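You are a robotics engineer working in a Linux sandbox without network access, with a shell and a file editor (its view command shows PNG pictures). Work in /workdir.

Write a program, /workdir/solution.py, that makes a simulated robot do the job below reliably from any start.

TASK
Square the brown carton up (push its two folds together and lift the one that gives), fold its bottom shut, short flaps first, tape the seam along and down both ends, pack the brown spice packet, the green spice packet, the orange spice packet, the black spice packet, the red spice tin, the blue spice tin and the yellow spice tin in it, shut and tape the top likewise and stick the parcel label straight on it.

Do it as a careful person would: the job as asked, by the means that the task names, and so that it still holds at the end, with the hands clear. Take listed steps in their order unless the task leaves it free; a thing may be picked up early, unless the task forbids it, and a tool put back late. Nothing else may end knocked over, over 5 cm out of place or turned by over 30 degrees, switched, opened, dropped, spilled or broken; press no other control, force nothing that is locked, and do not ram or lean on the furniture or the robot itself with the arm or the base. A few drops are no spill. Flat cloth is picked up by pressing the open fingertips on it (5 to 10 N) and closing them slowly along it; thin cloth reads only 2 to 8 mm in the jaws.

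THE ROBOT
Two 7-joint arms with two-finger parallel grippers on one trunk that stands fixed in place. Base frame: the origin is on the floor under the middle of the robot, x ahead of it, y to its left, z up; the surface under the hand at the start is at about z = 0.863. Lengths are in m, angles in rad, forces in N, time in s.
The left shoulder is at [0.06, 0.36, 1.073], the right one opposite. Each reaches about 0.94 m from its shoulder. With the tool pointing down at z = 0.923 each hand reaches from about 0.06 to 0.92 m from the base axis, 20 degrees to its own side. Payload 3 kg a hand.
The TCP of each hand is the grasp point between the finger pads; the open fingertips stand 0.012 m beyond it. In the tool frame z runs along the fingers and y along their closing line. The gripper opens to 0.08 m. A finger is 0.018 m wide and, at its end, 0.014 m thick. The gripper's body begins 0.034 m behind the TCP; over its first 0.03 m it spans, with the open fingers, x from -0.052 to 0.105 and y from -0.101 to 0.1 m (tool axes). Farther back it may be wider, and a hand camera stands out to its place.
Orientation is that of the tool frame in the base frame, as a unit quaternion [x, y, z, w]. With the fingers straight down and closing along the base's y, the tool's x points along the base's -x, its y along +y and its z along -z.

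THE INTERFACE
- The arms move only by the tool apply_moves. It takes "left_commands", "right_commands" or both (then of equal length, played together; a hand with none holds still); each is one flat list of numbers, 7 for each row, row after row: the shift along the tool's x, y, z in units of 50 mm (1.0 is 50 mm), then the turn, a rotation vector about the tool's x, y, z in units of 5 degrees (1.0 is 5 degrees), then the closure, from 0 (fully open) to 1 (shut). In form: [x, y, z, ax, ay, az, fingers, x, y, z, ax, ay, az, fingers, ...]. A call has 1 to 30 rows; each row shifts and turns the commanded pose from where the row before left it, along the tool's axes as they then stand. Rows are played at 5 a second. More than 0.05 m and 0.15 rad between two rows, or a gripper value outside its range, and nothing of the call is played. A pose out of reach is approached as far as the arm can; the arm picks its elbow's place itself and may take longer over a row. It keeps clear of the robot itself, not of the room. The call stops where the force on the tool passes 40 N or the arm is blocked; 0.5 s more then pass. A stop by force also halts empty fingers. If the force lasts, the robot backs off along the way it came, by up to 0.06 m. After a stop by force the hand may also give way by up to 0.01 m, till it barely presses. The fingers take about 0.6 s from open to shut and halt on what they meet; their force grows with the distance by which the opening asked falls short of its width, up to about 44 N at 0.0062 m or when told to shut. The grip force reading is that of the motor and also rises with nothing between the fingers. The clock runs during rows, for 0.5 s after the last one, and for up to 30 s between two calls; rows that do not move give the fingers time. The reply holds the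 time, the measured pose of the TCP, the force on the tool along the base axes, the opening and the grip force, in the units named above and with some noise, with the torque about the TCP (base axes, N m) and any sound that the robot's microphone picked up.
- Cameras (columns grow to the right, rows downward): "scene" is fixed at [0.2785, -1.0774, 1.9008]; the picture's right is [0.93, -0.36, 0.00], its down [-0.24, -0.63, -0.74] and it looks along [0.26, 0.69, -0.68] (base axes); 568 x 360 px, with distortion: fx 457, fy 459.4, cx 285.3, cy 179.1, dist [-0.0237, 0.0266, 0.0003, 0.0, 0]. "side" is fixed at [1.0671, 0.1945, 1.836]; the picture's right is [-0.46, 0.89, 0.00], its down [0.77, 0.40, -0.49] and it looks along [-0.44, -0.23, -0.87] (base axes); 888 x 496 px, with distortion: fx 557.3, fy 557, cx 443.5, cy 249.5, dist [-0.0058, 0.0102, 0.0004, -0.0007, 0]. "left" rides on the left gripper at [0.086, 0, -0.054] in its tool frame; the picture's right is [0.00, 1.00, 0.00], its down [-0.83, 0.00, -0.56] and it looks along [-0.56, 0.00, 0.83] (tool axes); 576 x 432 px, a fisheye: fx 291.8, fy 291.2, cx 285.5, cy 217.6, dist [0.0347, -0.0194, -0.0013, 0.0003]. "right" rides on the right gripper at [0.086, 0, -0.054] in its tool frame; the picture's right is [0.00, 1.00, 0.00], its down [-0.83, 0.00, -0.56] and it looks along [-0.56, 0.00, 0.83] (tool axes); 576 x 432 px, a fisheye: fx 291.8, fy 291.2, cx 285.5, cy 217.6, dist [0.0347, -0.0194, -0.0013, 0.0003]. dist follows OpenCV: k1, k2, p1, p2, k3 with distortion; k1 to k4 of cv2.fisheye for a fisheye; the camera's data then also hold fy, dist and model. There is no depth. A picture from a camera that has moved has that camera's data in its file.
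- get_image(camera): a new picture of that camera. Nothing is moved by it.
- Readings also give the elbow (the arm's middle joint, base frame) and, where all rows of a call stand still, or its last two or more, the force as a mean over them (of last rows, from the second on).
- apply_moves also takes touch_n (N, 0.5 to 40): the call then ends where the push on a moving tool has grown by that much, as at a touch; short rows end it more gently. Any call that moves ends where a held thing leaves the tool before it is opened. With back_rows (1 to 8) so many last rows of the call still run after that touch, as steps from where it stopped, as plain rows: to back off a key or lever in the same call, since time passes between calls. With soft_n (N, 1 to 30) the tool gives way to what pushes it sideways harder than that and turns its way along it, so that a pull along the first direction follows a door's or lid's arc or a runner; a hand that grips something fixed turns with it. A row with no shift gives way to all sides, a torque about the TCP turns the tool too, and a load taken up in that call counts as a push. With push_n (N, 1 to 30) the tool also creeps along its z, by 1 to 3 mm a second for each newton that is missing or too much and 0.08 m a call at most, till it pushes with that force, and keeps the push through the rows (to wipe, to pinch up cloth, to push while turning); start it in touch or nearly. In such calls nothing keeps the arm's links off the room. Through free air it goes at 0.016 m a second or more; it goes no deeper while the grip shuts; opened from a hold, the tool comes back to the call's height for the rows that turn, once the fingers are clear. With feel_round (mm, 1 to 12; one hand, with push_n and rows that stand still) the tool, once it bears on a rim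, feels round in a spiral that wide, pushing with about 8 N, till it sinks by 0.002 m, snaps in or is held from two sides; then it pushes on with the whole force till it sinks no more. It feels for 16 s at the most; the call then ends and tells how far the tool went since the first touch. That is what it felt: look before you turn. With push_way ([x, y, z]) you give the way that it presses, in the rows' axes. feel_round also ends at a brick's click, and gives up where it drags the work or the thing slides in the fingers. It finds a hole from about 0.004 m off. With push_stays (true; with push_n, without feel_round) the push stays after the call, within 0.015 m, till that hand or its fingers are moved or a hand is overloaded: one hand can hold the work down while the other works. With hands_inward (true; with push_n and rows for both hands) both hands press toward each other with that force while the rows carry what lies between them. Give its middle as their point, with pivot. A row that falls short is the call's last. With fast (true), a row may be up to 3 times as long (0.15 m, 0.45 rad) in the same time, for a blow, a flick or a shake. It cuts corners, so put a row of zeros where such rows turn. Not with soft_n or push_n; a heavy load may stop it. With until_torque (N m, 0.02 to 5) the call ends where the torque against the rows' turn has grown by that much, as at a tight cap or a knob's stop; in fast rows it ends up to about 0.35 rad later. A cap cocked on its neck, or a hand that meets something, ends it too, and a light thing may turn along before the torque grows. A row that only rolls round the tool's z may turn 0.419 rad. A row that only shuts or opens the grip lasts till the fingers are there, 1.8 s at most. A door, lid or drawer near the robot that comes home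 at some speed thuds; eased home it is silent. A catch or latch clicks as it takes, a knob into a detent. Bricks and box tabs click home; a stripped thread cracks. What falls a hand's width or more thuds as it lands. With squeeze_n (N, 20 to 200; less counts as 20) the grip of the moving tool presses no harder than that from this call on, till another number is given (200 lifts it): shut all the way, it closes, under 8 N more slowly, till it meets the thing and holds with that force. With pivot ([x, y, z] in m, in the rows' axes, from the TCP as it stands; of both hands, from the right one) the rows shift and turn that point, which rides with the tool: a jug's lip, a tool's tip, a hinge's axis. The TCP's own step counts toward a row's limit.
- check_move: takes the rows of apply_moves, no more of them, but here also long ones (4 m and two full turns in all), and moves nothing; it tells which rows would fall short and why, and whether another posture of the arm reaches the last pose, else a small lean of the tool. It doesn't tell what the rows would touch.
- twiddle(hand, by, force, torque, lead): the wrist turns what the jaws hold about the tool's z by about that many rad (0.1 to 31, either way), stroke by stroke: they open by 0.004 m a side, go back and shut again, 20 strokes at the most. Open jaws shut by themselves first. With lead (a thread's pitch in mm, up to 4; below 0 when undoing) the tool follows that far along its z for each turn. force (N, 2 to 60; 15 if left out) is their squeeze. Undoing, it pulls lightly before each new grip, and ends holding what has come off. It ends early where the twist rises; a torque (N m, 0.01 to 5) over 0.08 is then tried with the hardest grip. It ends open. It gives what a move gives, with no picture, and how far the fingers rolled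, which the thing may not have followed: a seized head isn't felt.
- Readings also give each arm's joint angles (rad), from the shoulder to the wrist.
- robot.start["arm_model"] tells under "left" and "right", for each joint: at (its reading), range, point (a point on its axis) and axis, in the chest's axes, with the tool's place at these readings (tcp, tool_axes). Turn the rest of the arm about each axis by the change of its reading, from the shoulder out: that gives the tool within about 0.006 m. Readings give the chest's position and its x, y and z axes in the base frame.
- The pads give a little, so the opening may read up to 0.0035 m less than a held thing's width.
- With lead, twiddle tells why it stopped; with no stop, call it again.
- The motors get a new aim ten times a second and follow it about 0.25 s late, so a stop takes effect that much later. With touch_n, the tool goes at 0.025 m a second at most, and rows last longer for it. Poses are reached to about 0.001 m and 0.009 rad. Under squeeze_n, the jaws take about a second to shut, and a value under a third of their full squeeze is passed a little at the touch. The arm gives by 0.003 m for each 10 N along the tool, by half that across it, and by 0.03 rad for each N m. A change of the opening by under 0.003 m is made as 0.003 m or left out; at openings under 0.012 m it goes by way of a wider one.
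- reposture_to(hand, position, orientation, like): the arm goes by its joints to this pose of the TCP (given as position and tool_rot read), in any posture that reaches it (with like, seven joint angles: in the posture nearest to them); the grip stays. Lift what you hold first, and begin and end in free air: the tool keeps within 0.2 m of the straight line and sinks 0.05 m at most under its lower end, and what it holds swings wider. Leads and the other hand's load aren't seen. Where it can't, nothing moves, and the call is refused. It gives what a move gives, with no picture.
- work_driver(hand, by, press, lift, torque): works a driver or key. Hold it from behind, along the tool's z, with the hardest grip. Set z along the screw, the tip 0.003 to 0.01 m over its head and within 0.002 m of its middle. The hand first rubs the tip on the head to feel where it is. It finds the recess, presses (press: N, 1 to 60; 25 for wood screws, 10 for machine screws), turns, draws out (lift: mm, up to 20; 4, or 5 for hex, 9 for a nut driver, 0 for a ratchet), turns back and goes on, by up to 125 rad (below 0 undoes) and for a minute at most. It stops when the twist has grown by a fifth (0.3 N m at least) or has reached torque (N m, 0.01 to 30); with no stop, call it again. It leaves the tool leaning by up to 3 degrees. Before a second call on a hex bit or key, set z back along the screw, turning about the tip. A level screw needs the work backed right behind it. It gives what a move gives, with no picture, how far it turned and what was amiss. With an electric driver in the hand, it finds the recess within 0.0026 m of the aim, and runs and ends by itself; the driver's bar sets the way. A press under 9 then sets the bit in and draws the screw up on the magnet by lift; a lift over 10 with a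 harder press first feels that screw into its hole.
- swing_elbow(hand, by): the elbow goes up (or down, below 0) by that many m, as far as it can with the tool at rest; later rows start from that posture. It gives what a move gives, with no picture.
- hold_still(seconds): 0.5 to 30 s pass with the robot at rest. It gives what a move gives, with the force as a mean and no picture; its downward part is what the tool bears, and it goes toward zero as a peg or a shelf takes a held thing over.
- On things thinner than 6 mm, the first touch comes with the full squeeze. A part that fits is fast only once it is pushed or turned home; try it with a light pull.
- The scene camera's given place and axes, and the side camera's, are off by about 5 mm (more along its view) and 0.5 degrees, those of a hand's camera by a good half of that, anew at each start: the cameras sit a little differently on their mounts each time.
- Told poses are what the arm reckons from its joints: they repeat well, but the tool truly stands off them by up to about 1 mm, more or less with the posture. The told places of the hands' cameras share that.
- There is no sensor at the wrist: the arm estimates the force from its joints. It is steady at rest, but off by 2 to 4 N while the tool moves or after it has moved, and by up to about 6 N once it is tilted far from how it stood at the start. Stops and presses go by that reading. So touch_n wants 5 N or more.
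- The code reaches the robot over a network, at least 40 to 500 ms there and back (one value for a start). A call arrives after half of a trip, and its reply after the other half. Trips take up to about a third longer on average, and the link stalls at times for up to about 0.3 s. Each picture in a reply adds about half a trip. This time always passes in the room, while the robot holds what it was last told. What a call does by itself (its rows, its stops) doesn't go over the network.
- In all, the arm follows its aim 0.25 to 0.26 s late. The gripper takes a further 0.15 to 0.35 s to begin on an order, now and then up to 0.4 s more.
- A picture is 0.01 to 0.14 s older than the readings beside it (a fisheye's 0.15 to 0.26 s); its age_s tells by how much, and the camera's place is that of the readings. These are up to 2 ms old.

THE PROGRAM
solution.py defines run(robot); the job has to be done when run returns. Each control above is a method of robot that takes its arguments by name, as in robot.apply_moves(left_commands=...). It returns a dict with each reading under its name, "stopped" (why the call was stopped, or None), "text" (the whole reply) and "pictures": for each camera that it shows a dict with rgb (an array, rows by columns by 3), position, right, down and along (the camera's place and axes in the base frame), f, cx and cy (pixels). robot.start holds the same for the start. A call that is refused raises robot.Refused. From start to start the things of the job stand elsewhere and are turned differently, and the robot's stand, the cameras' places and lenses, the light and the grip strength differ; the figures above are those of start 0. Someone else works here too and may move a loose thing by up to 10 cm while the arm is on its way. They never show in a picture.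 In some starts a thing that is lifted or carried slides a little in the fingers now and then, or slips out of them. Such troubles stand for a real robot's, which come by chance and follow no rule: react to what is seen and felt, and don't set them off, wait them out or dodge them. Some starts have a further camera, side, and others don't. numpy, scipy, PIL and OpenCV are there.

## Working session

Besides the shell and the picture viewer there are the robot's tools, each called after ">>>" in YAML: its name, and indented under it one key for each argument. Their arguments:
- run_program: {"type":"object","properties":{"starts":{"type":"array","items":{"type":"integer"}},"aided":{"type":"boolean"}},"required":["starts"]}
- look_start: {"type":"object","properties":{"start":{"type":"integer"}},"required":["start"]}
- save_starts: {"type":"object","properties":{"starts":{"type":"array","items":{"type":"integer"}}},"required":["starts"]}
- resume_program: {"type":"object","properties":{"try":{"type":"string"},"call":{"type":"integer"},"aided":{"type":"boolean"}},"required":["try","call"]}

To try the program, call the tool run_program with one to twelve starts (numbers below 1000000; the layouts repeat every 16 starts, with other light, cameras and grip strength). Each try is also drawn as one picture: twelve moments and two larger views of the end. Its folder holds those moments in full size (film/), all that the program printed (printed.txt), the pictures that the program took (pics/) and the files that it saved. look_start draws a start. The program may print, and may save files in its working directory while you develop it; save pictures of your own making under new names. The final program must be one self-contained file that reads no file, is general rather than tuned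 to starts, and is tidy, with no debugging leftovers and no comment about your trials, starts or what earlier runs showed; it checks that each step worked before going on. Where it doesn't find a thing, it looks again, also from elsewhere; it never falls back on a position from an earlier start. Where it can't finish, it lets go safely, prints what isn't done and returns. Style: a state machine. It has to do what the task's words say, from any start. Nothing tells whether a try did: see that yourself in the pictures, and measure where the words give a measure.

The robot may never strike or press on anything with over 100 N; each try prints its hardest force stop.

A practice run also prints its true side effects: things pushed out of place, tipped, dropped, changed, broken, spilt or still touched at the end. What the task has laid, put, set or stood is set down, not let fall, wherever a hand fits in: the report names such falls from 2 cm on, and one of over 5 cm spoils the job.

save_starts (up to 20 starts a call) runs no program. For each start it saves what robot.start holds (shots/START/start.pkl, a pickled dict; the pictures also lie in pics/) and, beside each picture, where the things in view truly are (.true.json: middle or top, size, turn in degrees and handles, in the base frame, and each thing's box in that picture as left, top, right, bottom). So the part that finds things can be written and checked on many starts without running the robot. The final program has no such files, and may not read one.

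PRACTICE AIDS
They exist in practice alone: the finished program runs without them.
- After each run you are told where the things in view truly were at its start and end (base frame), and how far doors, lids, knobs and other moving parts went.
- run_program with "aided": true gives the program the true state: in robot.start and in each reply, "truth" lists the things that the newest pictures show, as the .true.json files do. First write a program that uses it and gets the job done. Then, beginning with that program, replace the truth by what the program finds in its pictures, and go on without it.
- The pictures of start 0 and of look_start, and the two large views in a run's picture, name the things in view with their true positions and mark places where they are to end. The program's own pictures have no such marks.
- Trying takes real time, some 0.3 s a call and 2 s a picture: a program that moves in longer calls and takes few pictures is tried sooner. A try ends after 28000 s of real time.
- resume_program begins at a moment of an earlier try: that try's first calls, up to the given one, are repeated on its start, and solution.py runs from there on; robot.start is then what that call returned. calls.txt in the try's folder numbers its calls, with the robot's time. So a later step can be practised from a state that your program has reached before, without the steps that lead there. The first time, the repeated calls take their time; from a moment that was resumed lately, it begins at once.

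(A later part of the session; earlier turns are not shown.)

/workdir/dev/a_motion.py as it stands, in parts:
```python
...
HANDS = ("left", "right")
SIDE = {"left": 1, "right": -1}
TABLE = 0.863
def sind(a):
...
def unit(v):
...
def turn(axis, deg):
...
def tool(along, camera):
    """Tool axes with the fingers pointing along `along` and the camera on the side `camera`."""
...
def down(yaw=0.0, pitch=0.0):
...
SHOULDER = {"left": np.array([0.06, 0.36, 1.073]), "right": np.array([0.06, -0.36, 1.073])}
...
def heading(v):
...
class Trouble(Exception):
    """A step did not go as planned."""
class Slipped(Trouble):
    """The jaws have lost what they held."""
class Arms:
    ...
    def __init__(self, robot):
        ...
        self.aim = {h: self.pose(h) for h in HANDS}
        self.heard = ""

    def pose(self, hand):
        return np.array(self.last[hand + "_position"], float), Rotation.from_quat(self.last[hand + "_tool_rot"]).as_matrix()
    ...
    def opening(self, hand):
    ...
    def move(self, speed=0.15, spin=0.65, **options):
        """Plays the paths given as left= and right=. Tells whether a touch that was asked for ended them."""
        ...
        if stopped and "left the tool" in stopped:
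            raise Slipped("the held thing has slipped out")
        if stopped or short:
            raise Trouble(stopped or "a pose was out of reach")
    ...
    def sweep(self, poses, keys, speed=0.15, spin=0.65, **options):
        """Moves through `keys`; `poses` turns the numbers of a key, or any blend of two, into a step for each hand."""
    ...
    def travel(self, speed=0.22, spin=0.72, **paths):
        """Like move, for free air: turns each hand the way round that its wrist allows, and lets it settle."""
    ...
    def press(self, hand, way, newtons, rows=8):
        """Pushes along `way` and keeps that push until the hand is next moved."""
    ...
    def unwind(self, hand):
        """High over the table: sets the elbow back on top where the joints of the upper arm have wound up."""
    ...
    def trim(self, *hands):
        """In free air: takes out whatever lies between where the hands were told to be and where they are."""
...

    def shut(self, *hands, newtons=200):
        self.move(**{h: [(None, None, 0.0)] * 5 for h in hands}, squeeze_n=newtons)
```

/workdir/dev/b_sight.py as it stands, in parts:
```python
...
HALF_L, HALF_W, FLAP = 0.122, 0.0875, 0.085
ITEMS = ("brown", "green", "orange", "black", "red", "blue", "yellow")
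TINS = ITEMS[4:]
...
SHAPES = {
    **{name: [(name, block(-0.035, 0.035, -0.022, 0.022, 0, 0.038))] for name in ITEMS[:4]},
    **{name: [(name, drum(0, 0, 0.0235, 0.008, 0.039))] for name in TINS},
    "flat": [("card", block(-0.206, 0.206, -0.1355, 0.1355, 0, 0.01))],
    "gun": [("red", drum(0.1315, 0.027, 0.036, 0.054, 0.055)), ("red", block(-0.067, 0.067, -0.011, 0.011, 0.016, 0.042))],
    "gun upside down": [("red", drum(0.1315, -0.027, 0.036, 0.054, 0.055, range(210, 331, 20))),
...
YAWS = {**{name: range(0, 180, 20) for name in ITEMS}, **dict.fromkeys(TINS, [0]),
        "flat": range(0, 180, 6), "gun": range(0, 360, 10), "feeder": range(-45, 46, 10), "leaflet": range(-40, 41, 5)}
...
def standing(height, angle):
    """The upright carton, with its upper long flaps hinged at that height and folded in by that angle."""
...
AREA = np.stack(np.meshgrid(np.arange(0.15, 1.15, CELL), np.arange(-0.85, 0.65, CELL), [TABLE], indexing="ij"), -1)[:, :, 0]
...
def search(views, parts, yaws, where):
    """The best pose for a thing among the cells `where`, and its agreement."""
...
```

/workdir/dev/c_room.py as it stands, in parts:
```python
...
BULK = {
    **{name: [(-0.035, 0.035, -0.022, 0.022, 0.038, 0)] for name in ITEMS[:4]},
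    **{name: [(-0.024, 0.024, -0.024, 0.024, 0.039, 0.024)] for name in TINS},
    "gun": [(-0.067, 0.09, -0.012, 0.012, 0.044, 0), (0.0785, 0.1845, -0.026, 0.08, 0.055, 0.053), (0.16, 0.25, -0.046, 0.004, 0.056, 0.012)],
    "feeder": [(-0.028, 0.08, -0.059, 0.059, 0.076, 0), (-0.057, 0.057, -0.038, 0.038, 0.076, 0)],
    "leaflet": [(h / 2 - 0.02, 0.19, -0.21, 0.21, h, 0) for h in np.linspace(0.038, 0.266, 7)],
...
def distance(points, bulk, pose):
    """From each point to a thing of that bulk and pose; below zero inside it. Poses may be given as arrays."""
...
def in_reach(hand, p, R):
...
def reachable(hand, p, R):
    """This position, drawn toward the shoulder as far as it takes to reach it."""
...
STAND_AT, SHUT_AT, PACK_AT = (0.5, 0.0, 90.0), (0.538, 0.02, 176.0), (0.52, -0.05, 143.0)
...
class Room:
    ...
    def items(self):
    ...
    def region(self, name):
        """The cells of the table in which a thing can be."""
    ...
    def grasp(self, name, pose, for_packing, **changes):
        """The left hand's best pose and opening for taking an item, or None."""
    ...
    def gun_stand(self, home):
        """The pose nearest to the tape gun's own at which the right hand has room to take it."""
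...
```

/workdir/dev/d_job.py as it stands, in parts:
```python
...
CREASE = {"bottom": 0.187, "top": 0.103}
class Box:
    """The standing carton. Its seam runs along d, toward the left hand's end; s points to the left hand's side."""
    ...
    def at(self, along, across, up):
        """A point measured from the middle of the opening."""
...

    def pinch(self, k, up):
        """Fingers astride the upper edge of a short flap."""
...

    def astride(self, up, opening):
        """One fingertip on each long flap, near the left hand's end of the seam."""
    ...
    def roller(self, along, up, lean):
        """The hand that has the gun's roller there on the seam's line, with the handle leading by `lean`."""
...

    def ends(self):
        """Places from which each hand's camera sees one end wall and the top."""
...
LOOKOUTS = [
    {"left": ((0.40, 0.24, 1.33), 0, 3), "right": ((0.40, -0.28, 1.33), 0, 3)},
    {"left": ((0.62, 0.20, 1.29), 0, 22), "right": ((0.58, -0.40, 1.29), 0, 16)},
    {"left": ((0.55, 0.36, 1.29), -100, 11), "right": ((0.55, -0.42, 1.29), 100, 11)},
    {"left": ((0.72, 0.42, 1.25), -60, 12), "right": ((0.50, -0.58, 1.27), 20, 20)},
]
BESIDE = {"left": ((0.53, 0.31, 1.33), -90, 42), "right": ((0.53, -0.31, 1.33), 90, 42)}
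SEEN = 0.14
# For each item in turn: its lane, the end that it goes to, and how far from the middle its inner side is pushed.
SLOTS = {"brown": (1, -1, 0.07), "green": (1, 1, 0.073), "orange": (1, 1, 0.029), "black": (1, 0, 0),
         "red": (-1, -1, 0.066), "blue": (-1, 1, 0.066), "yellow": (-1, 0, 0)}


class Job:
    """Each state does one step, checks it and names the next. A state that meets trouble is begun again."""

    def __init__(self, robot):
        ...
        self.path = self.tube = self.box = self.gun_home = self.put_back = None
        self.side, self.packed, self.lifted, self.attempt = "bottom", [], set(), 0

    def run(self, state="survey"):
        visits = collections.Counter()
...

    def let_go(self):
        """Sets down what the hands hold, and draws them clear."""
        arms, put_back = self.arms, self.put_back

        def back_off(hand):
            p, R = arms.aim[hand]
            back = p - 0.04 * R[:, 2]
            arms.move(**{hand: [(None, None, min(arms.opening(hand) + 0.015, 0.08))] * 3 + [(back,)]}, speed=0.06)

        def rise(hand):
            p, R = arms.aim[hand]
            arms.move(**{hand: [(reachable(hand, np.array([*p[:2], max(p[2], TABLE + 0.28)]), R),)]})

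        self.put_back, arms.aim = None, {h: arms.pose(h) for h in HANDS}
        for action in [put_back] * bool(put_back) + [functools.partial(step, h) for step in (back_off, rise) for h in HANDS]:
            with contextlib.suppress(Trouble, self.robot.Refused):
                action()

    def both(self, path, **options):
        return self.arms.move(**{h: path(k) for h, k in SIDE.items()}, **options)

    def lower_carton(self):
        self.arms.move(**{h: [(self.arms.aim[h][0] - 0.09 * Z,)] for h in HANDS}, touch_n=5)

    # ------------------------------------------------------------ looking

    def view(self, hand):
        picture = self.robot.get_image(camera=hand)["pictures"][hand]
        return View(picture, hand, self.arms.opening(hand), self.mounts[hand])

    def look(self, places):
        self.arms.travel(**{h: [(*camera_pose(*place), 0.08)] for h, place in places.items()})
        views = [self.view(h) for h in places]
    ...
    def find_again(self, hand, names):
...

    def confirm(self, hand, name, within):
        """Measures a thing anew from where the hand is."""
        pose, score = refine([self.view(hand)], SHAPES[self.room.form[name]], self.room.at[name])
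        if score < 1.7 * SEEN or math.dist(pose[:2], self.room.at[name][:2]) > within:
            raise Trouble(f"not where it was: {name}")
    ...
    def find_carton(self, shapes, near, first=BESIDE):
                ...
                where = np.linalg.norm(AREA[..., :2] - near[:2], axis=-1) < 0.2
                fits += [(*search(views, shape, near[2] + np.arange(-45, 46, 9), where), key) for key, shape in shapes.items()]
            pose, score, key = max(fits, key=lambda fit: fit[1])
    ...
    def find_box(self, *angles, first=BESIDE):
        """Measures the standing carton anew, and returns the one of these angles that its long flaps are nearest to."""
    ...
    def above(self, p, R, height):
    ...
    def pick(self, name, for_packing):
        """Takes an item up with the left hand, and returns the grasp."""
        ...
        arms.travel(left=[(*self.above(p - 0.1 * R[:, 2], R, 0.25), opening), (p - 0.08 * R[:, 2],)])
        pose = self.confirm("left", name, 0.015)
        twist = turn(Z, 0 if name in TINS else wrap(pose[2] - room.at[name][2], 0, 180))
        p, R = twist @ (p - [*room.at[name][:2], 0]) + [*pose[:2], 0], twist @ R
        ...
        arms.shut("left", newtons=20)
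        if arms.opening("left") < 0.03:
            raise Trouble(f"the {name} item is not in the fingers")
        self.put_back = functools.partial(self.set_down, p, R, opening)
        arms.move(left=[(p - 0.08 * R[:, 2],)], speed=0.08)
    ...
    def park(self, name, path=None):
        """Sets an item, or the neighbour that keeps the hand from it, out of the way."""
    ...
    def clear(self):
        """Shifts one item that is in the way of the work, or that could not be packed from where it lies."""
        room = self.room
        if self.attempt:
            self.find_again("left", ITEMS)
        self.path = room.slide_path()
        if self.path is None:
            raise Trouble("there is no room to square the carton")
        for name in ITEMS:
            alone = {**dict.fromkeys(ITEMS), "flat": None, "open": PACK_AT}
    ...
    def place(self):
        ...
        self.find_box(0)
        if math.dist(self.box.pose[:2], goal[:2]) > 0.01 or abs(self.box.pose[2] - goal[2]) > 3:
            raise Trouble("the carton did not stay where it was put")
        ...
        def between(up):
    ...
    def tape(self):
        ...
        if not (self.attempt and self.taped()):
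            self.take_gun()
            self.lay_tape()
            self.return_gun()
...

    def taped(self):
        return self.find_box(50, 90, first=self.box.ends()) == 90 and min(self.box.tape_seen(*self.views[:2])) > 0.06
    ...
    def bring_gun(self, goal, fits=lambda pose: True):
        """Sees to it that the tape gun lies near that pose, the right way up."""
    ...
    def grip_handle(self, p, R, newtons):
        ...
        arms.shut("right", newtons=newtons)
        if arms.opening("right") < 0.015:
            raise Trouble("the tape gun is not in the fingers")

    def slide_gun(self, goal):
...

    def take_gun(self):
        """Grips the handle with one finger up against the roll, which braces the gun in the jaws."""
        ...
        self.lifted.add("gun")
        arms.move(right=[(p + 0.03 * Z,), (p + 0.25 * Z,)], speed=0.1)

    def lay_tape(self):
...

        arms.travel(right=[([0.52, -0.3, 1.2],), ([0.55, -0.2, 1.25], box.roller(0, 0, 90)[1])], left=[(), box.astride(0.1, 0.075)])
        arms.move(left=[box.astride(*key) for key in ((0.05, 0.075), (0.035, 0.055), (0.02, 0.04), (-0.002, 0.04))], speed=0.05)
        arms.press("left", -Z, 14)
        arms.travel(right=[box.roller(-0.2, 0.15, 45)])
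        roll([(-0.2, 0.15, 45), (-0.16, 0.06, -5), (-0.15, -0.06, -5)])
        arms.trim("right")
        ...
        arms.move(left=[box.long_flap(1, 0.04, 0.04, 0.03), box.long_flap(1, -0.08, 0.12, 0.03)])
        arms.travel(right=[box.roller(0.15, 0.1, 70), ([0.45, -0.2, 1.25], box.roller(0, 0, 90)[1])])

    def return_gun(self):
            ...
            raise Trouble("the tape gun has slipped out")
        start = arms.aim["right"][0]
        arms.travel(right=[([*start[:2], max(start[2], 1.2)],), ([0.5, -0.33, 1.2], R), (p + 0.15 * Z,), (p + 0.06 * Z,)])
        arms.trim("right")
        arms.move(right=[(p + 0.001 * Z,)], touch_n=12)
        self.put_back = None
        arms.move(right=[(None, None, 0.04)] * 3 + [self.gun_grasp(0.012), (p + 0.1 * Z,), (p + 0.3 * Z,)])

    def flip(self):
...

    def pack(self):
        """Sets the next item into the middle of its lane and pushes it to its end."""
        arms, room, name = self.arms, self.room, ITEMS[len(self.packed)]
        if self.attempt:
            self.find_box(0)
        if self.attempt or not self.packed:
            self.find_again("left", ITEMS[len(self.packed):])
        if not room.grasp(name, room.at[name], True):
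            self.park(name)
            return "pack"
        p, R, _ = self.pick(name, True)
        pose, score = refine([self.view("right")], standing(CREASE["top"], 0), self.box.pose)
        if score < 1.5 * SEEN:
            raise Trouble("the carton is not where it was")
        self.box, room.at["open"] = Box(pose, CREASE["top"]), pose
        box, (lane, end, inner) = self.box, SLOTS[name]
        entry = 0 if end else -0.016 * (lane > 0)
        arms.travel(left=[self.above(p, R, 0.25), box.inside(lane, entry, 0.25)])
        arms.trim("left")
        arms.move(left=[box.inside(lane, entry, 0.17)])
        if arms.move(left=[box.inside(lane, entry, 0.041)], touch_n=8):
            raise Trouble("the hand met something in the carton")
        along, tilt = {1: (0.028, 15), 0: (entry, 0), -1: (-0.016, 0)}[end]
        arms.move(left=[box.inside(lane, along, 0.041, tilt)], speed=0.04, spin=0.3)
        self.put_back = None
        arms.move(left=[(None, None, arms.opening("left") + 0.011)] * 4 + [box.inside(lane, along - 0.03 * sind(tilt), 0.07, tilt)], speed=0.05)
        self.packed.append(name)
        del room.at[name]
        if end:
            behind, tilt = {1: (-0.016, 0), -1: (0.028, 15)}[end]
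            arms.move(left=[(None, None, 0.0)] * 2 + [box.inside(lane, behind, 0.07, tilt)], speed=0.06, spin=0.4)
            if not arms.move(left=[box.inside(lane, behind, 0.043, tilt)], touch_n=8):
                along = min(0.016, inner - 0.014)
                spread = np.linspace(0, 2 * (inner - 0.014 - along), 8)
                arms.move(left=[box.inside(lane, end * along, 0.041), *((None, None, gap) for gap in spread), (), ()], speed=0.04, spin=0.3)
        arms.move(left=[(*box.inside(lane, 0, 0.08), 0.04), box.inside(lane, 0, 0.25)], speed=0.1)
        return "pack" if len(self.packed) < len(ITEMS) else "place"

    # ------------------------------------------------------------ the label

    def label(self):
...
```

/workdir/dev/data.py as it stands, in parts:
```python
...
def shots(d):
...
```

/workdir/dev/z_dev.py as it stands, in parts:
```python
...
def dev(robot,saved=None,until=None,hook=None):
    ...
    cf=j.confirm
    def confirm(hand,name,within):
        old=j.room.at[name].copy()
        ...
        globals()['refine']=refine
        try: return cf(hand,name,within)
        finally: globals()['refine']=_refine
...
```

```bash
cd /workdir; cat > v/e1.py <<'E'
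exec(open('/workdir/dev/ed.py').read())
sub(J,'''    def confirm(self, hand, name, within):
        """Measures a thing anew from where the hand is."""
        pose, score = refine([self.view(hand)], SHAPES[self.room.form[name]], self.room.at[name])
        if score < 1.7 * SEEN or''','''    def confirm(self, hand, name, within, least=1.7 * SEEN):
        """Measures a thing anew from where the hand is."""
        pose, score = refine([self.view(hand)], SHAPES[self.room.form[name]], self.room.at[name])
        if score < least or''')
sub(J,'''        self.confirm("left", name, 0.015)
        arms.shut("left", newtons=20)''','''        self.confirm("left", name, 0.015, 0.7 * SEEN)  # The hand's shadow lies on it.
        arms.shut("left", newtons=20)''')
sub(ZD,'def confirm(hand,name,within):','def confirm(hand,name,*within):'); sub(ZD,'return cf(hand,name,within)','return cf(hand,name,*within)')
sub(J,'''    def astride(self, up, opening):''','''    def corner(self, k, end, gap, up):
        """Open fingers astride an upright edge, that far from its two walls."""
        outward = unit(end * self.d + k * self.s)
        return self.at(end * 0.1215, k * HALF_W, up + 0.012) + (1.414 * gap - 0.031) * outward, tool(-Z, outward), 0.08

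    def astride(self, up, opening):''')
sub(J,'''        if self.attempt:
            self.find_box(50, 90)
        self.bring_gun(self.room.gun_stand(self.gun_home), self.room.can_take_gun)
        if not (self.attempt and self.taped()):''','''        if self.attempt:
            self.find_box(50, 90)
        self.bring_gun(self.room.gun_stand(self.gun_home), self.room.can_take_gun)
        if not self.box.stands_at(SHUT_AT):
            self.push_back()
        if not (self.attempt and self.taped()):''')
sub(J,'''    def taped(self):''','''    def push_back(self):
        """Slides the shut carton back to its working place by two opposite corners."""
        self.find_box(50, 90)
        arms, start = self.arms, self.box
        end = 1 if start.pose[2] < SHUT_AT[2] else -1

        def holding(t, gap, up):
            box = Box(start.pose + t * (SHUT_AT - start.pose), start.height)
            return {h: box.corner(k, k * end, gap, up) for h, k in SIDE.items()}

        arms.travel(**{h: [step] for h, step in holding(0, 0.01, 0.1).items()})
        arms.trim(*HANDS)
        if arms.sweep(holding, [(0, 0.01, 0.1), (0, 0.01, 0.005), (0, 0.01, -0.018)], touch_n=15):
            raise Trouble("a finger came down on the carton")
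        arms.sweep(holding, [(0, 0.01, -0.018), (0, 0.001, -0.018), (1, 0.001, -0.018), (1, 0.01, -0.018), (1, 0.01, 0.1)], speed=0.05, spin=0.3)
        self.box = Box(SHUT_AT, start.height)
        self.find_box(50, 90)
        if not self.box.stands_at(SHUT_AT):
            raise Trouble("the carton is not at its working place")

    def taped(self):''')
sub(J,'''    def pinch(self, k, up):''','''    def stands_at(self, goal, slack=1.5):
        return math.dist(self.pose[:2], goal[:2]) < 0.01 * slack and abs(self.pose[2] - goal[2]) < 3 * slack

    def pinch(self, k, up):''')
sub(J,'''        if math.dist(self.box.pose[:2], goal[:2]) > 0.01 or abs(self.box.pose[2] - goal[2]) > 3:''','''        if not self.box.stands_at(goal, 1):''')
sub(J,'''near[2] + np.arange(-45, 46, 9), where)''','''near[2] + np.arange(-81, 91, 9), where)''')
# gun transit
sub(J,'''        arms.move(right=[(p + 0.03 * Z,), (p + 0.25 * Z,)], speed=0.1)
''','''        arms.move(right=[(p + 0.03 * Z,), (p + 0.1 * Z,)], speed=0.1)
''')
sub(J,'''        arms.travel(right=[([0.52, -0.3, 1.2],), ([0.55, -0.2, 1.25], box.roller(0, 0, 90)[1])], left=[(), box.astride(0.1, 0.075)])
        arms.move(left=[box.astride(*key) for key in ((0.05, 0.075), (0.035, 0.055), (0.02, 0.04), (-0.002, 0.04))], speed=0.05)
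        arms.press("left", -Z, 14)
        arms.travel(right=[box.roller(-0.2, 0.15, 45)])
''','''        arms.travel(right=[(GATE,), box.gun_aside(0.03, 0.22), box.roller(-0.2, 0.15, 45)])
''')
sub(J,'''            self.take_gun()
            self.lay_tape()''','''            self.hold_flaps()
            self.take_gun()
            self.lay_tape()''')
sub(J,'''    def take_gun(self):''','''    def hold_flaps(self):
        arms, box = self.arms, self.box
        arms.travel(left=[box.astride(0.1, 0.075)])
        arms.move(left=[box.astride(*key) for key in ((0.05, 0.075), (0.035, 0.055), (0.02, 0.04), (-0.002, 0.04))], speed=0.05)
        arms.press("left", -Z, 14)

    def take_gun(self):''')
sub(J,'''    def ends(self):''','''    def gun_aside(self, along, height):
        """The hand on the right of the carton, that high over the table, with the gun on its edge and level."""
        return self.at(along, -0.27, height - self.height), self.roller(0, 0, 90)[1]

    def ends(self):''')
sub(J,'''        arms.travel(right=[box.roller(0.15, 0.1, 70), ([0.45, -0.2, 1.25], box.roller(0, 0, 90)[1])])
''','''        arms.travel(right=[box.roller(0.15, 0.08, 70), box.gun_aside(0.08, 0.22 + box.height / 3)])
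''')
sub(J,'''        start = arms.aim["right"][0]
        arms.travel(right=[([*start[:2], max(start[2], 1.2)],), ([0.5, -0.33, 1.2], R), (p + 0.15 * Z,), (p + 0.06 * Z,)])
''','''        start = arms.aim["right"][0]
        if start[1] > -0.2:
            arms.move(right=[(start + 0.08 * Z,)], speed=0.08)
            arms.unwind("right")
            arms.travel(right=[self.box.gun_aside(0.05, 0.35)])
        arms.travel(right=[(GATE + 0.05 * Z, R), (p + 0.1 * Z,), (p + 0.06 * Z,)])
''')
sub(J,'''SEEN = 0.14
''','''SEEN = 0.14
# The tape gun is heavy, so it travels low, by way of this place over the bare table.
GATE = np.array([0.5, -0.32, TABLE + 0.125])
''')
between(J,'    def let_go(self):','    def both(self','''    def let_go(self):
        """Sets down what the hands hold, and draws them clear."""
        arms = self.arms

        def back_off(hand):
            p, R = arms.aim[hand]
            back = p - 0.04 * R[:, 2]
            arms.move(**{hand: [(None, None, min(arms.opening(hand) + 0.015, 0.08))] * 3 + [(back,)]}, speed=0.06)

        def rise(hand):
            p, R = arms.aim[hand]
            arms.move(**{hand: [(reachable(hand, np.array([*p[:2], max(p[2], TABLE + 0.28)]), R),)]})

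        def attempt(action, *hands):
            arms.aim = {h: arms.pose(h) for h in HANDS}
            with contextlib.suppress(Trouble, self.robot.Refused):
                action(*hands)

        for action in (self.put_back, self.put_back, self.lower):
            if self.holders and action:
                attempt(action)
        self.holders, self.put_back = (), None
        for action, hand in itertools.product((back_off, rise), HANDS):
            attempt(action, hand)

    def lower(self):
        """Lowers what the hands hold until it stands on something."""
        aim = self.arms.aim
        depth = min(aim[h][0][2] for h in self.holders) - TABLE - 0.02
        self.arms.move(**{h: [(aim[h][0] - depth * Z,)] for h in self.holders}, touch_n=6)

''')
sub(J,'''    def lower_carton(self):
        self.arms.move(**{h: [(self.arms.aim[h][0] - 0.09 * Z,)] for h in HANDS}, touch_n=5)

''','')
E
python3 v/e1.py; grep -n "put_back" dev/d_job.py
```

```text
119:        self.path = self.tube = self.box = self.gun_home = self.put_back = None
155:        for action in (self.put_back, self.put_back, self.lower):
158:        self.holders, self.put_back = (), None
269:        self.put_back = functools.partial(self.set_down, p, R, opening)
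281:        self.put_back = None
420:        self.put_back = self.lower_carton
423:        self.put_back = None
602:        self.put_back = self.return_gun
656:        self.put_back = None
677:        self.put_back = self.lower_carton
683:        self.put_back = None
714:        self.put_back = None
```

```bash
cd /workdir; cat > v/e2.py <<'E'
exec(open('/workdir/dev/ed.py').read())
sub(A,'''        self.heard = ""

''','''        self.heard, self.loaded = "", ()

''')
sub(A,'''            raise Slipped("the held thing has slipped out")
''','''            self.loaded = tuple(h for h in self.loaded if f"({h} hand)" not in stopped)
            raise Slipped("the held thing has slipped out")
''')
sub(A,'''    def shut(self, *hands, newtons=200):
        self.move(**{h: [(None, None, 0.0)] * 5 for h in hands}, squeeze_n=newtons)
''','''    def shut(self, *hands, newtons=200):
        self.move(**{h: [(None, None, 0.0)] * 5 for h in hands}, squeeze_n=newtons)

    def check_grip(self, hand, least):
        if self.opening(hand) < least:
            self.loaded = ()
            raise Slipped("there is nothing in the fingers")

    def lower(self):
        """Lowers the load until it stands on something."""
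        depth = min(self.aim[h][0][2] for h in self.loaded) - TABLE - 0.02
        self.move(**{h: [(self.aim[h][0] - depth * Z,)] for h in self.loaded}, touch_n=6)
        self.loaded = ()
''')
between(J,'    def lower(self):','    def both(self','')
sub(J,'''        for action in (self.put_back, self.put_back, self.lower):
            if self.holders and action:
                attempt(action)
        self.holders, self.put_back = (), None
''','''        for action in (self.put_back, self.put_back, arms.lower):
            if arms.loaded:
                attempt(action)
        arms.loaded = ()
''')
s=open(J).read()
s=s.replace('''        self.put_back = functools.partial(self.set_down, p, R, opening)''','''        arms.loaded, self.put_back = ("left",), functools.partial(self.set_down, p, R, opening)''')
s=s.replace('''        self.put_back = self.lower_carton''','''        arms.loaded, self.put_back = HANDS, arms.lower''')
s=s.replace('''        self.put_back = self.return_gun''','''        arms.loaded, self.put_back = ("right",), self.return_gun''')
s=s.replace('''        self.put_back = None
''','''        arms.loaded = ()
''')
open(J,'w').write(s)
sub(J,'''        if arms.opening("left") < 0.03:
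            raise Trouble(f"the {name} item is not in the fingers")
''','''        arms.check_grip("left", 0.03)
        self.lifted.add(name)
''')
sub(J,'''        if arms.opening("left") < 0.03:
            raise Trouble("the item has slipped out")
''','''        arms.check_grip("left", 0.03)
''')
sub(J,'''        if arms.opening("right") < 0.015:
            raise Trouble("the tape gun is not in the fingers")
''','''        arms.check_grip("right", 0.015)
''')
sub(J,'''        if arms.opening("right") < 0.015:
            raise Trouble("the tape gun has slipped out")
''','''        arms.check_grip("right", 0.015)
''')
E
python3 v/e2.py; grep -n "loaded" dev/d_job.py | cut -c1-140
cat > v/h_drop.py <<'E'
def hook(j,r):
    j.gun_home=j.room.at['gun']; j.lifted=set(); j.attempt=0
    def drops():
        arms,room=j.arms,j.room
        j.find_again('left',ITEMS)
        for name,(a,b) in zip(('black','red','brown','blue','green','yellow','orange'),((0,0),(0,0),(-60,0),(0,55),(0,60),(-70,0),(30,30))):
            try:
                if not room.grasp(name,room.at[name],True): log('no grasp',name); continue
                p,R,o=j.pick(name,True)
                Q=R@turn(Y,a)@turn(X,b)
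                for Q in (R@turn(Y,a)@turn(X,b),R@turn(Y,-a)@turn(X,-b),R):
                    if in_reach('left',p+0.22*Z,Q) and (Q[:,2]@unit((p-SHOULDER['left'])*[1,1,0]))>-0.3: break
                arms.travel(left=[(p+0.22*Z,R),(p+0.22*Z,Q)])
                arms.loaded=()
                arms.move(left=[(None,None,0.08)]*5)
                arms.travel(left=[(p+0.25*Z,R)])
                views=j.look({'left':((p[0],p[1],1.2),heading(p-SHOULDER['left']),5)})
                log('dropped',name,f3(p),[ (t['name'][6:],f3(t['centre']),t.get('tilt')) for t in r.now if 'spice' in t['name'] and math.dist(t['centre'][:2],p[:2])<0.08])
                room.at[name]=search(views,SHAPES[name],YAWS[name],room.region(name))[0]
            except Trouble as e:
                log('!!',name,e); j.let_go()
        views=[]
        for pl in LOOKOUTS: views+=j.look({'left':pl['left']})
        raise Halt
    j.pack=drops
def run(robot): dev(robot,SAVED,hook=hook)
E
(dev/res.py 072_start27 157; cat v/h_drop.py) | dev/mk.sh
```

```text
156:            if arms.loaded:
158:        arms.loaded = ()
263:        arms.loaded, self.put_back = ("left",), functools.partial(self.set_down, p, R, opening)
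274:        arms.loaded = ()
413:        arms.loaded, self.put_back = HANDS, arms.lower
416:        arms.loaded = ()
594:        arms.loaded, self.put_back = ("right",), self.return_gun
647:        arms.loaded = ()
668:        arms.loaded, self.put_back = HANDS, arms.lower
674:        arms.loaded = ()
705:        arms.loaded = ()
```

>>> resume_program:
  try: "072_start27"
  call: 157
  aided: true

```text
start 27: the program ran to its end; ended at 593 s after 97 calls; force stops 0; side effects: parcel cloves was dropped, not set down; parcel cinnamon was dropped, not set down; parcel pilau was dropped, not set down; parcel pepper was dropped, not set down; parcel cardamom was dropped, not set down; parcel tea was dropped, not set down; picture: runs/077_start27/film.png
truly, at the start (base frame, m): spice packet middle [0.882, 0.293, 0.882], turned -171.0 degrees; brown carton inside top [0.554, 0.046, 0.951], turned -109.0 degrees; spice packet middle [0.487, 0.441, 0.882], turned -3.0 degrees; spice packet middle [0.762, 0.311, 0.882], turned -59.0 degrees; spice packet middle [0.601, 0.336, 0.882], turned 151.0 degrees; spice tin middle [0.557, 0.252, 0.882], turned -176.0 degrees; spice tin middle [0.495, 0.345, 0.882], turned 33.0 degrees; spice tin middle [0.672, 0.216, 0.882], turned -134.0 degrees; parcel label middle [0.68, -0.49, 0.938], turned -106.0 degrees; brown carton back wall middle [0.541, -0.129, 0.875], turned to 178.0 degrees (shut 90.0, open 0.0); brown carton back bottom flap middle [0.452, -0.099, 0.875], turned to 0.0 degrees (shut 90.0, open 0.0); brown carton right wall middle [0.529, -0.163, 0.868], turned to 2.0 degrees (shut 90.0, open 0.0); brown carton right bottom flap middle [0.444, -0.133, 0.868], turned to -0.0 degrees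 (shut 90.0, open 0.0); brown carton back top flap middle [0.63, -0.159, 0.875], turned to 0.0 degrees (shut 90.0, open 0.0); brown carton right top flap middle [0.615, -0.191, 0.868], turned to -0.0 degrees (shut 90.0, open 0.0); brown carton front bottom flap middle [0.507, 0.062, 0.865], turned to 0.0 degrees (shut 90.0, open 0.0)
truly, at the end (base frame, m): brown carton middle [0.469, -0.118, 0.915], turned 143.0 degrees; spice packet middle [0.754, 0.406, 0.882], turned 135.0 degrees; brown carton inside top [0.521, -0.049, 0.871], turned 143.0 degrees; spice packet middle [0.506, 0.4, 0.885], turned 13.0 degrees; spice packet middle [0.818, 0.347, 0.885], turned 27.0 degrees; spice packet middle [0.601, 0.336, 0.882], turned 151.0 degrees; spice tin middle [0.558, 0.253, 0.882], turned -176.0 degrees; spice tin middle [0.596, 0.507, 0.882], turned 20.0 degrees; spice tin middle [0.621, 0.46, 0.882], turned -123.0 degrees; parcel label middle [0.68, -0.49, 0.938], turned -106.0 degrees; brown carton back top flap middle [0.572, 0.02, 1.009], turned to 1.5 degrees (shut 90.0, open 0.0); brown carton front top flap middle [0.469, -0.117, 1.009], turned to 1.4 degrees (shut 90.0, open 0.0); brown carton left top flap middle [0.618, -0.122, 1.005], turned to 0.1 degrees (shut 90.0, open 0.0); carton leaflet middle [0.943, 0.021, 0.996], turned -75.0 degrees
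truly, parts that move: brown carton back wall turns from 90 (shut) to 0 (open) degrees: 178 at the start, 49 to 178 on the way, 90.1 at the end; brown carton back bottom flap turns from 90 (shut) to 0 (open) degrees: 0 at the start, -1.4 to 90.3 on the way, 90.2 at the end; brown carton right wall turns from 90 (shut) to 0 (open) degrees: 2 at the start, 2 to 131 on the way, 89.9 at the end; brown carton right bottom flap turns from 90 (shut) to 0 (open) degrees: -0 at the start, -1.7 to 120.2 on the way, 89.9 at the end; brown carton back top flap turns from 90 (shut) to 0 (open) degrees: 0 at the start, 0 to 1.5 on the way, 1.5 at the end; brown carton right top flap turns from 90 (shut) to 0 (open) degrees: -0 at the start, -0 to 1.2 on the way, 0.2 at the end; brown carton front bottom flap turns from 90 (shut) to 0 (open) degrees: 0 at the start, 0 to 90.3 on the way, 90.2 at the end; brown carton left bottom flap turns from 90 (shut) to 0 (open) degrees: 0 at the start, -0.9 to 120 on the way, 89.9 at the end
```

```bash
cd /workdir; ls runs | tail -3; grep -E '^(dropped|!!|no grasp|\.\. )' runs/077_start27/log.txt | cut -c1-220; grep -c img runs/077_start27/log.txt; python3 - <<'E'
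exec(open('/workdir/dev/ov.py').read())
d=run_dir('077'); S=data.shots(d); print([(s['n'],s['hand']) for s in S])
E
```

```text
075_start22
076_start24
077_start27
.. found 
.. black moved (1,2,-0) score 0.59
.. black moved (-1,2,4) score 0.15
dropped black (0.591,0.343,0.889) [('packet', '(0.601,0.336,0.882)', 0)]
.. red moved (4,1,-8) score 0.57
.. red moved (1,-2,31) score 0.51
dropped red (0.557,0.253,0.889) [('tin', '(0.558,0.253,0.882)', 0)]
.. brown moved (2,-0,-1) score 0.74
.. brown moved (1,0,1) score 0.63
!! brown a pose was out of reach
.. blue moved (2,2,13) score 0.70
.. blue moved (2,-2,10) score 0.59
dropped blue (0.495,0.346,0.889) []
.. green moved (4,13,18) score 0.80
.. green moved (-0,1,2) score 0.66
dropped green (0.480,0.450,0.889) [('packet', '(0.506,0.400,0.885)', 90)]
.. yellow moved (17,8,-30) score 0.60
!! yellow not where it was: yellow
.. orange moved (3,1,1) score 0.69
.. orange moved (1,-0,1) score 0.35
!! orange a pose was out of reach
23
[(160, 'left'), (162, 'left'), (164, 'left'), (167, 'left'), (174, 'left'), (176, 'left'), (179, 'left'), (186, 'left'), (188, 'left'), (191, 'left'), (203, 'left'), (206, 'left'), (213, 'left'), (215, 'left'), (218, 'left'), (225, 'left'), (227, 'left'), (233, 'left'), (236, 'left'), (248, 'left'), (250, 'left'), (252, 'left'), (254, 'left')]
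```

```bash
cd /workdir; python3 - <<'E'
exec(open('/workdir/dev/ov.py').read())
V=views_of('077',[248,252,254,227])
sheet([draw(v) for v in V],2,1.1)
E
grep -A12 'brown moved (1,0,1)' runs/077_start27/log.txt | sed 's/ [a-z]*=[-0-9.]*//g; s/C(.*t90//' | cut -c1-260; grep -A12 'orange moved (1,-0,1)' runs/077_start27/log.txt | sed 's/ [a-z]*=[-0-9.]*//g; s/C(.*t90//' | cut -c1-260
```

```text
.. brown moved (1,0,1) score 0.63
#192  t470 L(0.7205,0.4409,0.8891) F(-0.7,0.7,1.1) o0.0432   
#193  t471 L(0.7200,0.4406,0.9687) F(-1.0,0.9,-1.6) o0.0432   
#194  t475 L(0.7200,0.4403,1.1090) F(-1.2,0.9,-0.6) o0.0432   
#195  t477 L(0.7200,0.4403,1.1091) F(-1.1,1.0,0.0) o0.0801   heard: thud
#196  t480 L(0.7199,0.4403,1.1393) F(-0.2,1.7,0.6) o0.0801   
#197  t482 L(0.7669,0.4453,1.1278) F(-1.9,2.4,-0.4) o0.0801   left hand out of reach, approached as far as the arm can: row 7 (row 7: the arm is stretched; short by 0.012 m and 0.14 rad)
!! brown a pose was out of reach
#198  t484 L(0.7679,0.4465,1.1308) F(0.1,0.4,-0.3) o0.0801   left hand out of reach, approached as far as the arm can: row 4 (row 4: the arm is stretched; short by 0.008 m and 0.0 rad)
#199  t486 R(0.5306,-0.2246,1.3497) F(-0.5,-0.7,-0.1) o0.0798   
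#200  t487 L(0.7472,0.4432,1.1423) F(-0.5,1.0,0.0) o0.0801   
#201  t488 R(0.5305,-0.2243,1.3497) F(-0.2,-1.7,-0.4) o0.0798   
#202  t493 L(0.4931,0.3441,0.9701) F(-1.1,0.6,0.2) o0.0660   
.. orange moved (1,-0,1) score 0.35
#237  t562 L(0.7570,0.3201,0.8892) F(-0.6,1.3,0.3) o0.0432   
#238  t564 L(0.7573,0.3202,0.9696) F(-0.1,1.0,-0.2) o0.0432   
#239  t567 L(0.7573,0.3207,1.1095) F(-0.1,1.9,-0.7) o0.0432   
#240  t569 L(0.7572,0.3208,1.1095) F(-0.1,1.9,-0.2) o0.0801   heard: thud
#241  t572 L(0.7563,0.3202,1.1392) F(-0.3,2.5,-0.3) o0.0801   
#242  t574 L(0.7874,0.3186,1.1334) F(-0.7,1.6,0.3) o0.0801   left hand out of reach, approached as far as the arm can: row 5 (row 5: the arm is stretched; short by 0.005 m and 0.07 rad)
!! orange a pose was out of reach
#243  t575 L(0.7861,0.3194,1.1355) F(-0.7,1.6,0.1) o0.0801   left hand out of reach, approached as far as the arm can: row 4 (row 4: the arm is stretched; short by 0.008 m and 0.0 rad)
#244  t578 R(0.5303,-0.2547,1.4240) F(-0.8,-2.4,0.6) o0.0798   
#245  t579 L(0.7664,0.3195,1.1427) F(-0.3,0.6,-0.9) o0.0801   
#246  t580 R(0.5304,-0.2546,1.4237) F(-0.6,-2.3,-0.1) o0.0798   
#247  t582 L(0.4656,0.2417,1.2529) F(-1.0,1.1,0.1) o0.0801   
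```

View /workdir/v/m.png

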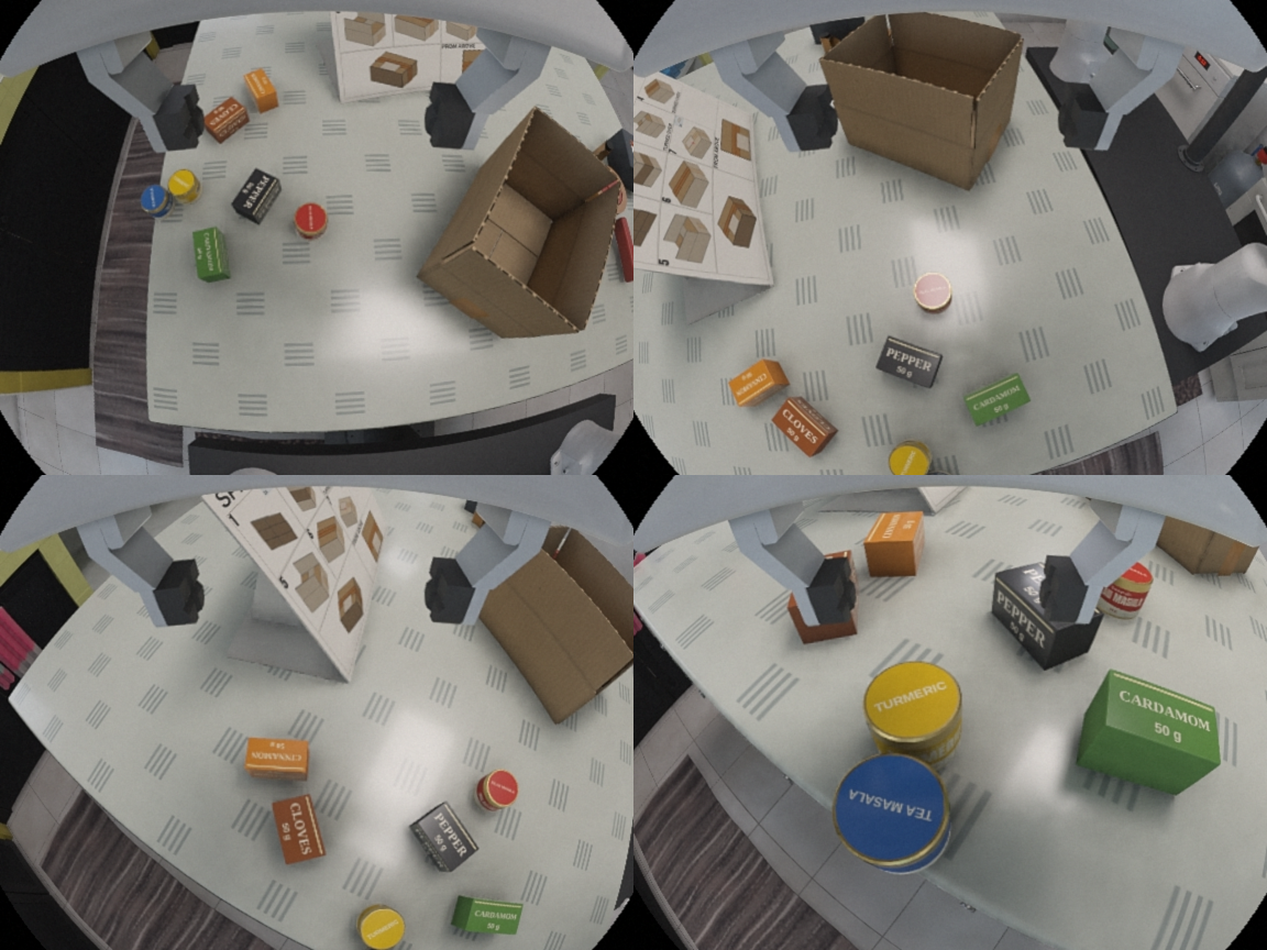

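```bash
cd /workdir
cat > v/e3.py <<'E'
exec(open('/workdir/dev/ed.py').read())
between(J,'# For each item in turn: its lane','\n\nclass Job','''# The places in each lane in turn: the end that an item goes to, and how far from the middle its inner side is pushed.
SLOTS = {1: [(-1, 0.07), (1, 0.073), (1, 0.029)], -1: [(-1, 0.066), (1, 0.066)]}
''')
sub(J,'''        self.side, self.packed, self.lifted, self.attempt = "bottom", [], set(), 0
''','''        self.side, self.packed, self.lifted, self.attempt = "bottom", [], set(), 0
        self.slots = {lane: list(slots) for lane, slots in SLOTS.items()}
''')
between(J,'    def pack(self):','    # ------------------------------------------------------------ the label','''    def pack(self):
        """Brings the next item into the middle of a lane: packets into the left one, tins into the right one."""
        arms, room, name = self.arms, self.room, ITEMS[len(self.packed)]
        lane = -1 if name in TINS else 1
        if self.attempt:
            self.find_box(0)
        if self.attempt and name in self.lifted and (along := self.fallen_in(name)) is not None:
            arms.travel(left=[self.box.inside(lane, along, 0.25)])
            if (height := self.reach_in(lane, along)) < 0.05:
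                arms.shut("left", newtons=20)
            return self.stow(name, lane, along, height)
        if self.attempt or not self.packed:
            self.find_again("left", ITEMS[len(self.packed):])
        if not room.grasp(name, room.at[name], True):
            self.park(name)
            return "pack"
        p, R, _ = self.pick(name, True)
        pose, score = refine([self.view("right")], standing(CREASE["top"], 0), self.box.pose)
        if score < 1.5 * SEEN:
            raise Trouble("the carton is not where it was")
        self.box, room.at["open"] = Box(pose, CREASE["top"]), pose
        arms.move(left=[self.above(p, R, 0.25)])
        for lane in (lane, -lane):
            along = -0.016 if lane > 0 and not self.slots[lane] else 0
            arms.travel(left=[self.box.inside(lane, along, 0.25)])
            height = self.reach_in(lane, along)
            arms.check_grip("left", 0.03)
            if height < 0.085:
                return self.stow(name, lane, along, height)
            arms.move(left=[self.box.inside(lane, along, 0.25)])
        raise Trouble(f"there is no room in the carton for the {name} item")

    def fallen_in(self, name):
        """If an item shows better in the carton than on the table: the place along the lanes that is nearest to it."""
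        box, shape = self.box, SHAPES[name]
        inside = distance(AREA, BULK["open"], box.pose) < -0.02
        pose, score = search(self.look({"left": (box.at(0, 0, 0.23), box.pose[2] + 90, 0)}), shape, YAWS[name], inside)
        views = [view for places in LOOKOUTS[:2] for view in self.look({"left": places["left"]})]
        if score < max(SEEN, search(views, shape, YAWS[name], self.room.region(name))[1]):
            return None
        return np.clip((pose[:2] - box.pose[:2]) @ box.d[:2], -0.016, 0.016)

    def reach_in(self, lane, along):
        """Lowers the left hand into the carton, and returns the height that it gets down to."""
        self.arms.trim("left")
        self.arms.move(left=[self.box.inside(lane, along, 0.17)])
        self.arms.move(left=[self.box.inside(lane, along, 0.041)], touch_n=8)
        return self.arms.aim["left"][0][2] - TABLE

    def stow(self, name, lane, along, height):
        """Sets the item down. If it is on the carton's floor and its lane has a free end, pushes it there."""
        arms, box = self.arms, self.box
        end, inner = self.slots[lane][0] if height < 0.056 and self.slots[lane] else (0, 0)
        along, tilt = {1: (0.028, 15), 0: (along, 0), -1: (-0.016, 0)}[end]
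        arms.move(left=[box.inside(lane, along, height, tilt)], speed=0.04, spin=0.3)
        arms.loaded = ()
        self.packed.append(name)
        del self.room.at[name]
        arms.move(left=[(None, None, min(arms.opening("left") + 0.011, 0.08))] * 4 + [box.inside(lane, along - 0.03 * sind(tilt), height + 0.03, tilt)], speed=0.05)
        if end:
            behind, tilt = {1: (-0.016, 0), -1: (0.028, 15)}[end]
            arms.move(left=[(None, None, 0.0)] * 2 + [box.inside(lane, behind, 0.07, tilt)], speed=0.06, spin=0.4)
            if not arms.move(left=[box.inside(lane, behind, 0.043, tilt)], touch_n=8):
                self.slots[lane].pop(0)
                along = min(0.016, inner - 0.014)
                spread = np.linspace(0, 2 * (inner - 0.014 - along), 8)
                arms.move(left=[box.inside(lane, end * along, 0.041), *((None, None, gap) for gap in spread), (), ()], speed=0.04, spin=0.3)
        arms.move(left=[(*box.inside(lane, 0, height + 0.04), 0.04), box.inside(lane, 0, 0.25)], speed=0.1)
        return "pack"

''')
sub(J,'''        arms, room, name = self.arms, self.room, ITEMS[len(self.packed)]
        lane = -1''','''        if len(self.packed) == len(ITEMS):
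            return "place"
        arms, room, name = self.arms, self.room, ITEMS[len(self.packed)]
        lane = -1''')
E
python3 v/e3.py
cat > v/h_slip.py <<'E'
def hook(j,r):
    j.gun_home=j.room.at['gun']; j.lifted=set(); j.attempt=0
    # (where: n across, e along) at which the fingers are opened, once per item
    plan={'brown':(0.045,0.0),'orange':(0.03,-0.01),'black':(0.03,0.0),'red':(-0.02,0.01),'blue':(0.03,0.0)}
    ri=j.reach_in
    def reach_in(lane,along):
        name=ITEMS[len(j.packed)]
        if name in plan and j.arms.loaded:
            n,e=plan.pop(name); R=j.arms.aim['left'][1]
            j.arms.move(left=[(j.box.at(e,n,0.25-j.box.height),turn(Z,12)@R)]); j.arms.move(left=[(None,None,0.08)]*4); j.arms.loaded=(); raise Slipped('test')
        h=ri(lane,along); log('.. reach',name,lane,'%.3f %.3f'%(along,h)); return h
    j.reach_in=reach_in
    def search2(views,parts,yaws,where):
        p,s=_search(views,parts,yaws,where)
        if len(views)==1 or j.attempt and parts[0][0]==ITEMS[len(j.packed)]: log('.. search',parts[0][0],len(views),f3(p),'%.2f'%s)
        return p,s
    globals()['search']=search2
    def place():
        j.look({"left": (j.box.at(0, 0, 0.23), j.box.pose[2] + 90, 0)}); raise Halt
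    j.place=place
_search=search
def run(robot): dev(robot,SAVED,hook=hook)
E
(dev/res.py 072_start27 157; cat v/h_slip.py) | dev/mk.sh
```

```text
(no output)
```

>>> resume_program:
  try: "072_start27"
  call: 157
  aided: true

```text
start 27: the program ran to its end; ended at 904 s after 250 calls; force stops 0; side effects: parcel cloves broken; parcel cinnamon was dropped, not set down; parcel pepper was dropped, not set down; parcel cloves was dropped, not set down; spice packet was let fall 21 cm into its place; spice packet was let fall 17 cm into its place; picture: runs/078_start27/film.png
truly, at the start (base frame, m): spice packet middle [0.882, 0.293, 0.882], turned -171.0 degrees; brown carton inside top [0.554, 0.046, 0.951], turned -109.0 degrees; spice packet middle [0.487, 0.441, 0.882], turned -3.0 degrees; spice packet middle [0.762, 0.311, 0.882], turned -59.0 degrees; spice packet middle [0.601, 0.336, 0.882], turned 151.0 degrees; spice tin middle [0.557, 0.252, 0.882], turned -176.0 degrees; spice tin middle [0.495, 0.345, 0.882], turned 33.0 degrees; spice tin middle [0.672, 0.216, 0.882], turned -134.0 degrees; parcel label middle [0.68, -0.49, 0.938], turned -106.0 degrees; brown carton back wall middle [0.541, -0.129, 0.875], turned to 178.0 degrees (shut 90.0, open 0.0); brown carton back bottom flap middle [0.452, -0.099, 0.875], turned to 0.0 degrees (shut 90.0, open 0.0); brown carton right wall middle [0.529, -0.163, 0.868], turned to 2.0 degrees (shut 90.0, open 0.0); brown carton right bottom flap middle [0.444, -0.133, 0.868], turned to -0.0 degrees (shut 90.0, open 0.0); brown carton back top flap middle [0.63, -0.159, 0.875], turned to 0.0 degrees (shut 90.0, open 0.0); brown carton right top flap middle [0.615, -0.191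, 0.868], turned to -0.0 degrees (shut 90.0, open 0.0); brown carton front bottom flap middle [0.507, 0.062, 0.865], turned to 0.0 degrees (shut 90.0, open 0.0)
truly, at the end (base frame, m): brown carton middle [0.481, -0.128, 0.916], turned 141.0 degrees; spice packet middle [0.575, -0.06, 0.89], turned 51.0 degrees; brown carton inside top [0.535, -0.06, 0.871], turned 141.0 degrees; spice packet middle [0.543, -0.022, 0.89], turned -128.0 degrees; spice packet middle [0.569, -0.038, 0.93], turned 62.0 degrees; spice packet middle [0.557, -0.03, 0.969], turned -119.0 degrees; spice tin middle [0.557, 0.252, 0.882], turned -176.0 degrees; spice tin middle [0.495, 0.345, 0.882], turned 33.0 degrees; spice tin middle [0.605, 0.452, 0.882], turned -127.0 degrees; parcel label middle [0.68, -0.49, 0.938], turned -106.0 degrees; brown carton front top flap middle [0.48, -0.128, 1.009], turned to -1.4 degrees (shut 90.0, open 0.0); brown carton left top flap middle [0.63, -0.136, 1.005], turned to 0.1 degrees (shut 90.0, open 0.0); brown carton back top flap middle [0.589, 0.008, 1.009], turned to 0.6 degrees (shut 90.0, open 0.0); brown carton right top flap middle [0.44, 0.017, 1.005], turned to -0.3 degrees (shut 90.0, open 0.0)
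truly, parts that move: brown carton back wall turns from 90 (shut) to 0 (open) degrees: 178 at the start, 90.1 to 178 on the way, 90.2 at the end; brown carton back bottom flap turns from 90 (shut) to 0 (open) degrees: 0 at the start, 0 to 90.2 on the way, 89.9 at the end; brown carton right wall turns from 90 (shut) to 0 (open) degrees: 2 at the start, 2 to 89.9 on the way, 89.8 at the end; brown carton right bottom flap turns from 90 (shut) to 0 (open) degrees: -0 at the start, -0 to 89.9 on the way, 89.7 at the end; brown carton back top flap turns from 90 (shut) to 0 (open) degrees: 0 at the start, 0 to 1.5 on the way, 0.6 at the end; brown carton right top flap turns from 90 (shut) to 0 (open) degrees: -0 at the start, -0.3 to 0.2 on the way, -0.3 at the end; brown carton front bottom flap turns from 90 (shut) to 0 (open) degrees: 0 at the start, 0 to 90.1 on the way, 89.9 at the end; brown carton front top flap turns from 90 (shut) to 0 (open) degrees: 1.4 at the start, -1.5 to 1.4 on the way, -1.4 at the end
pack: test
pack: the held thing has slipped out
pack: test
pack: test
pack: not where it was: black
pack: not where it was: black
pack: not where it was: black
pack: not where it was: black
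pack: not where it was: black
Not done: the step 'pack' (top, 3 items packed) and all that follows it.
```

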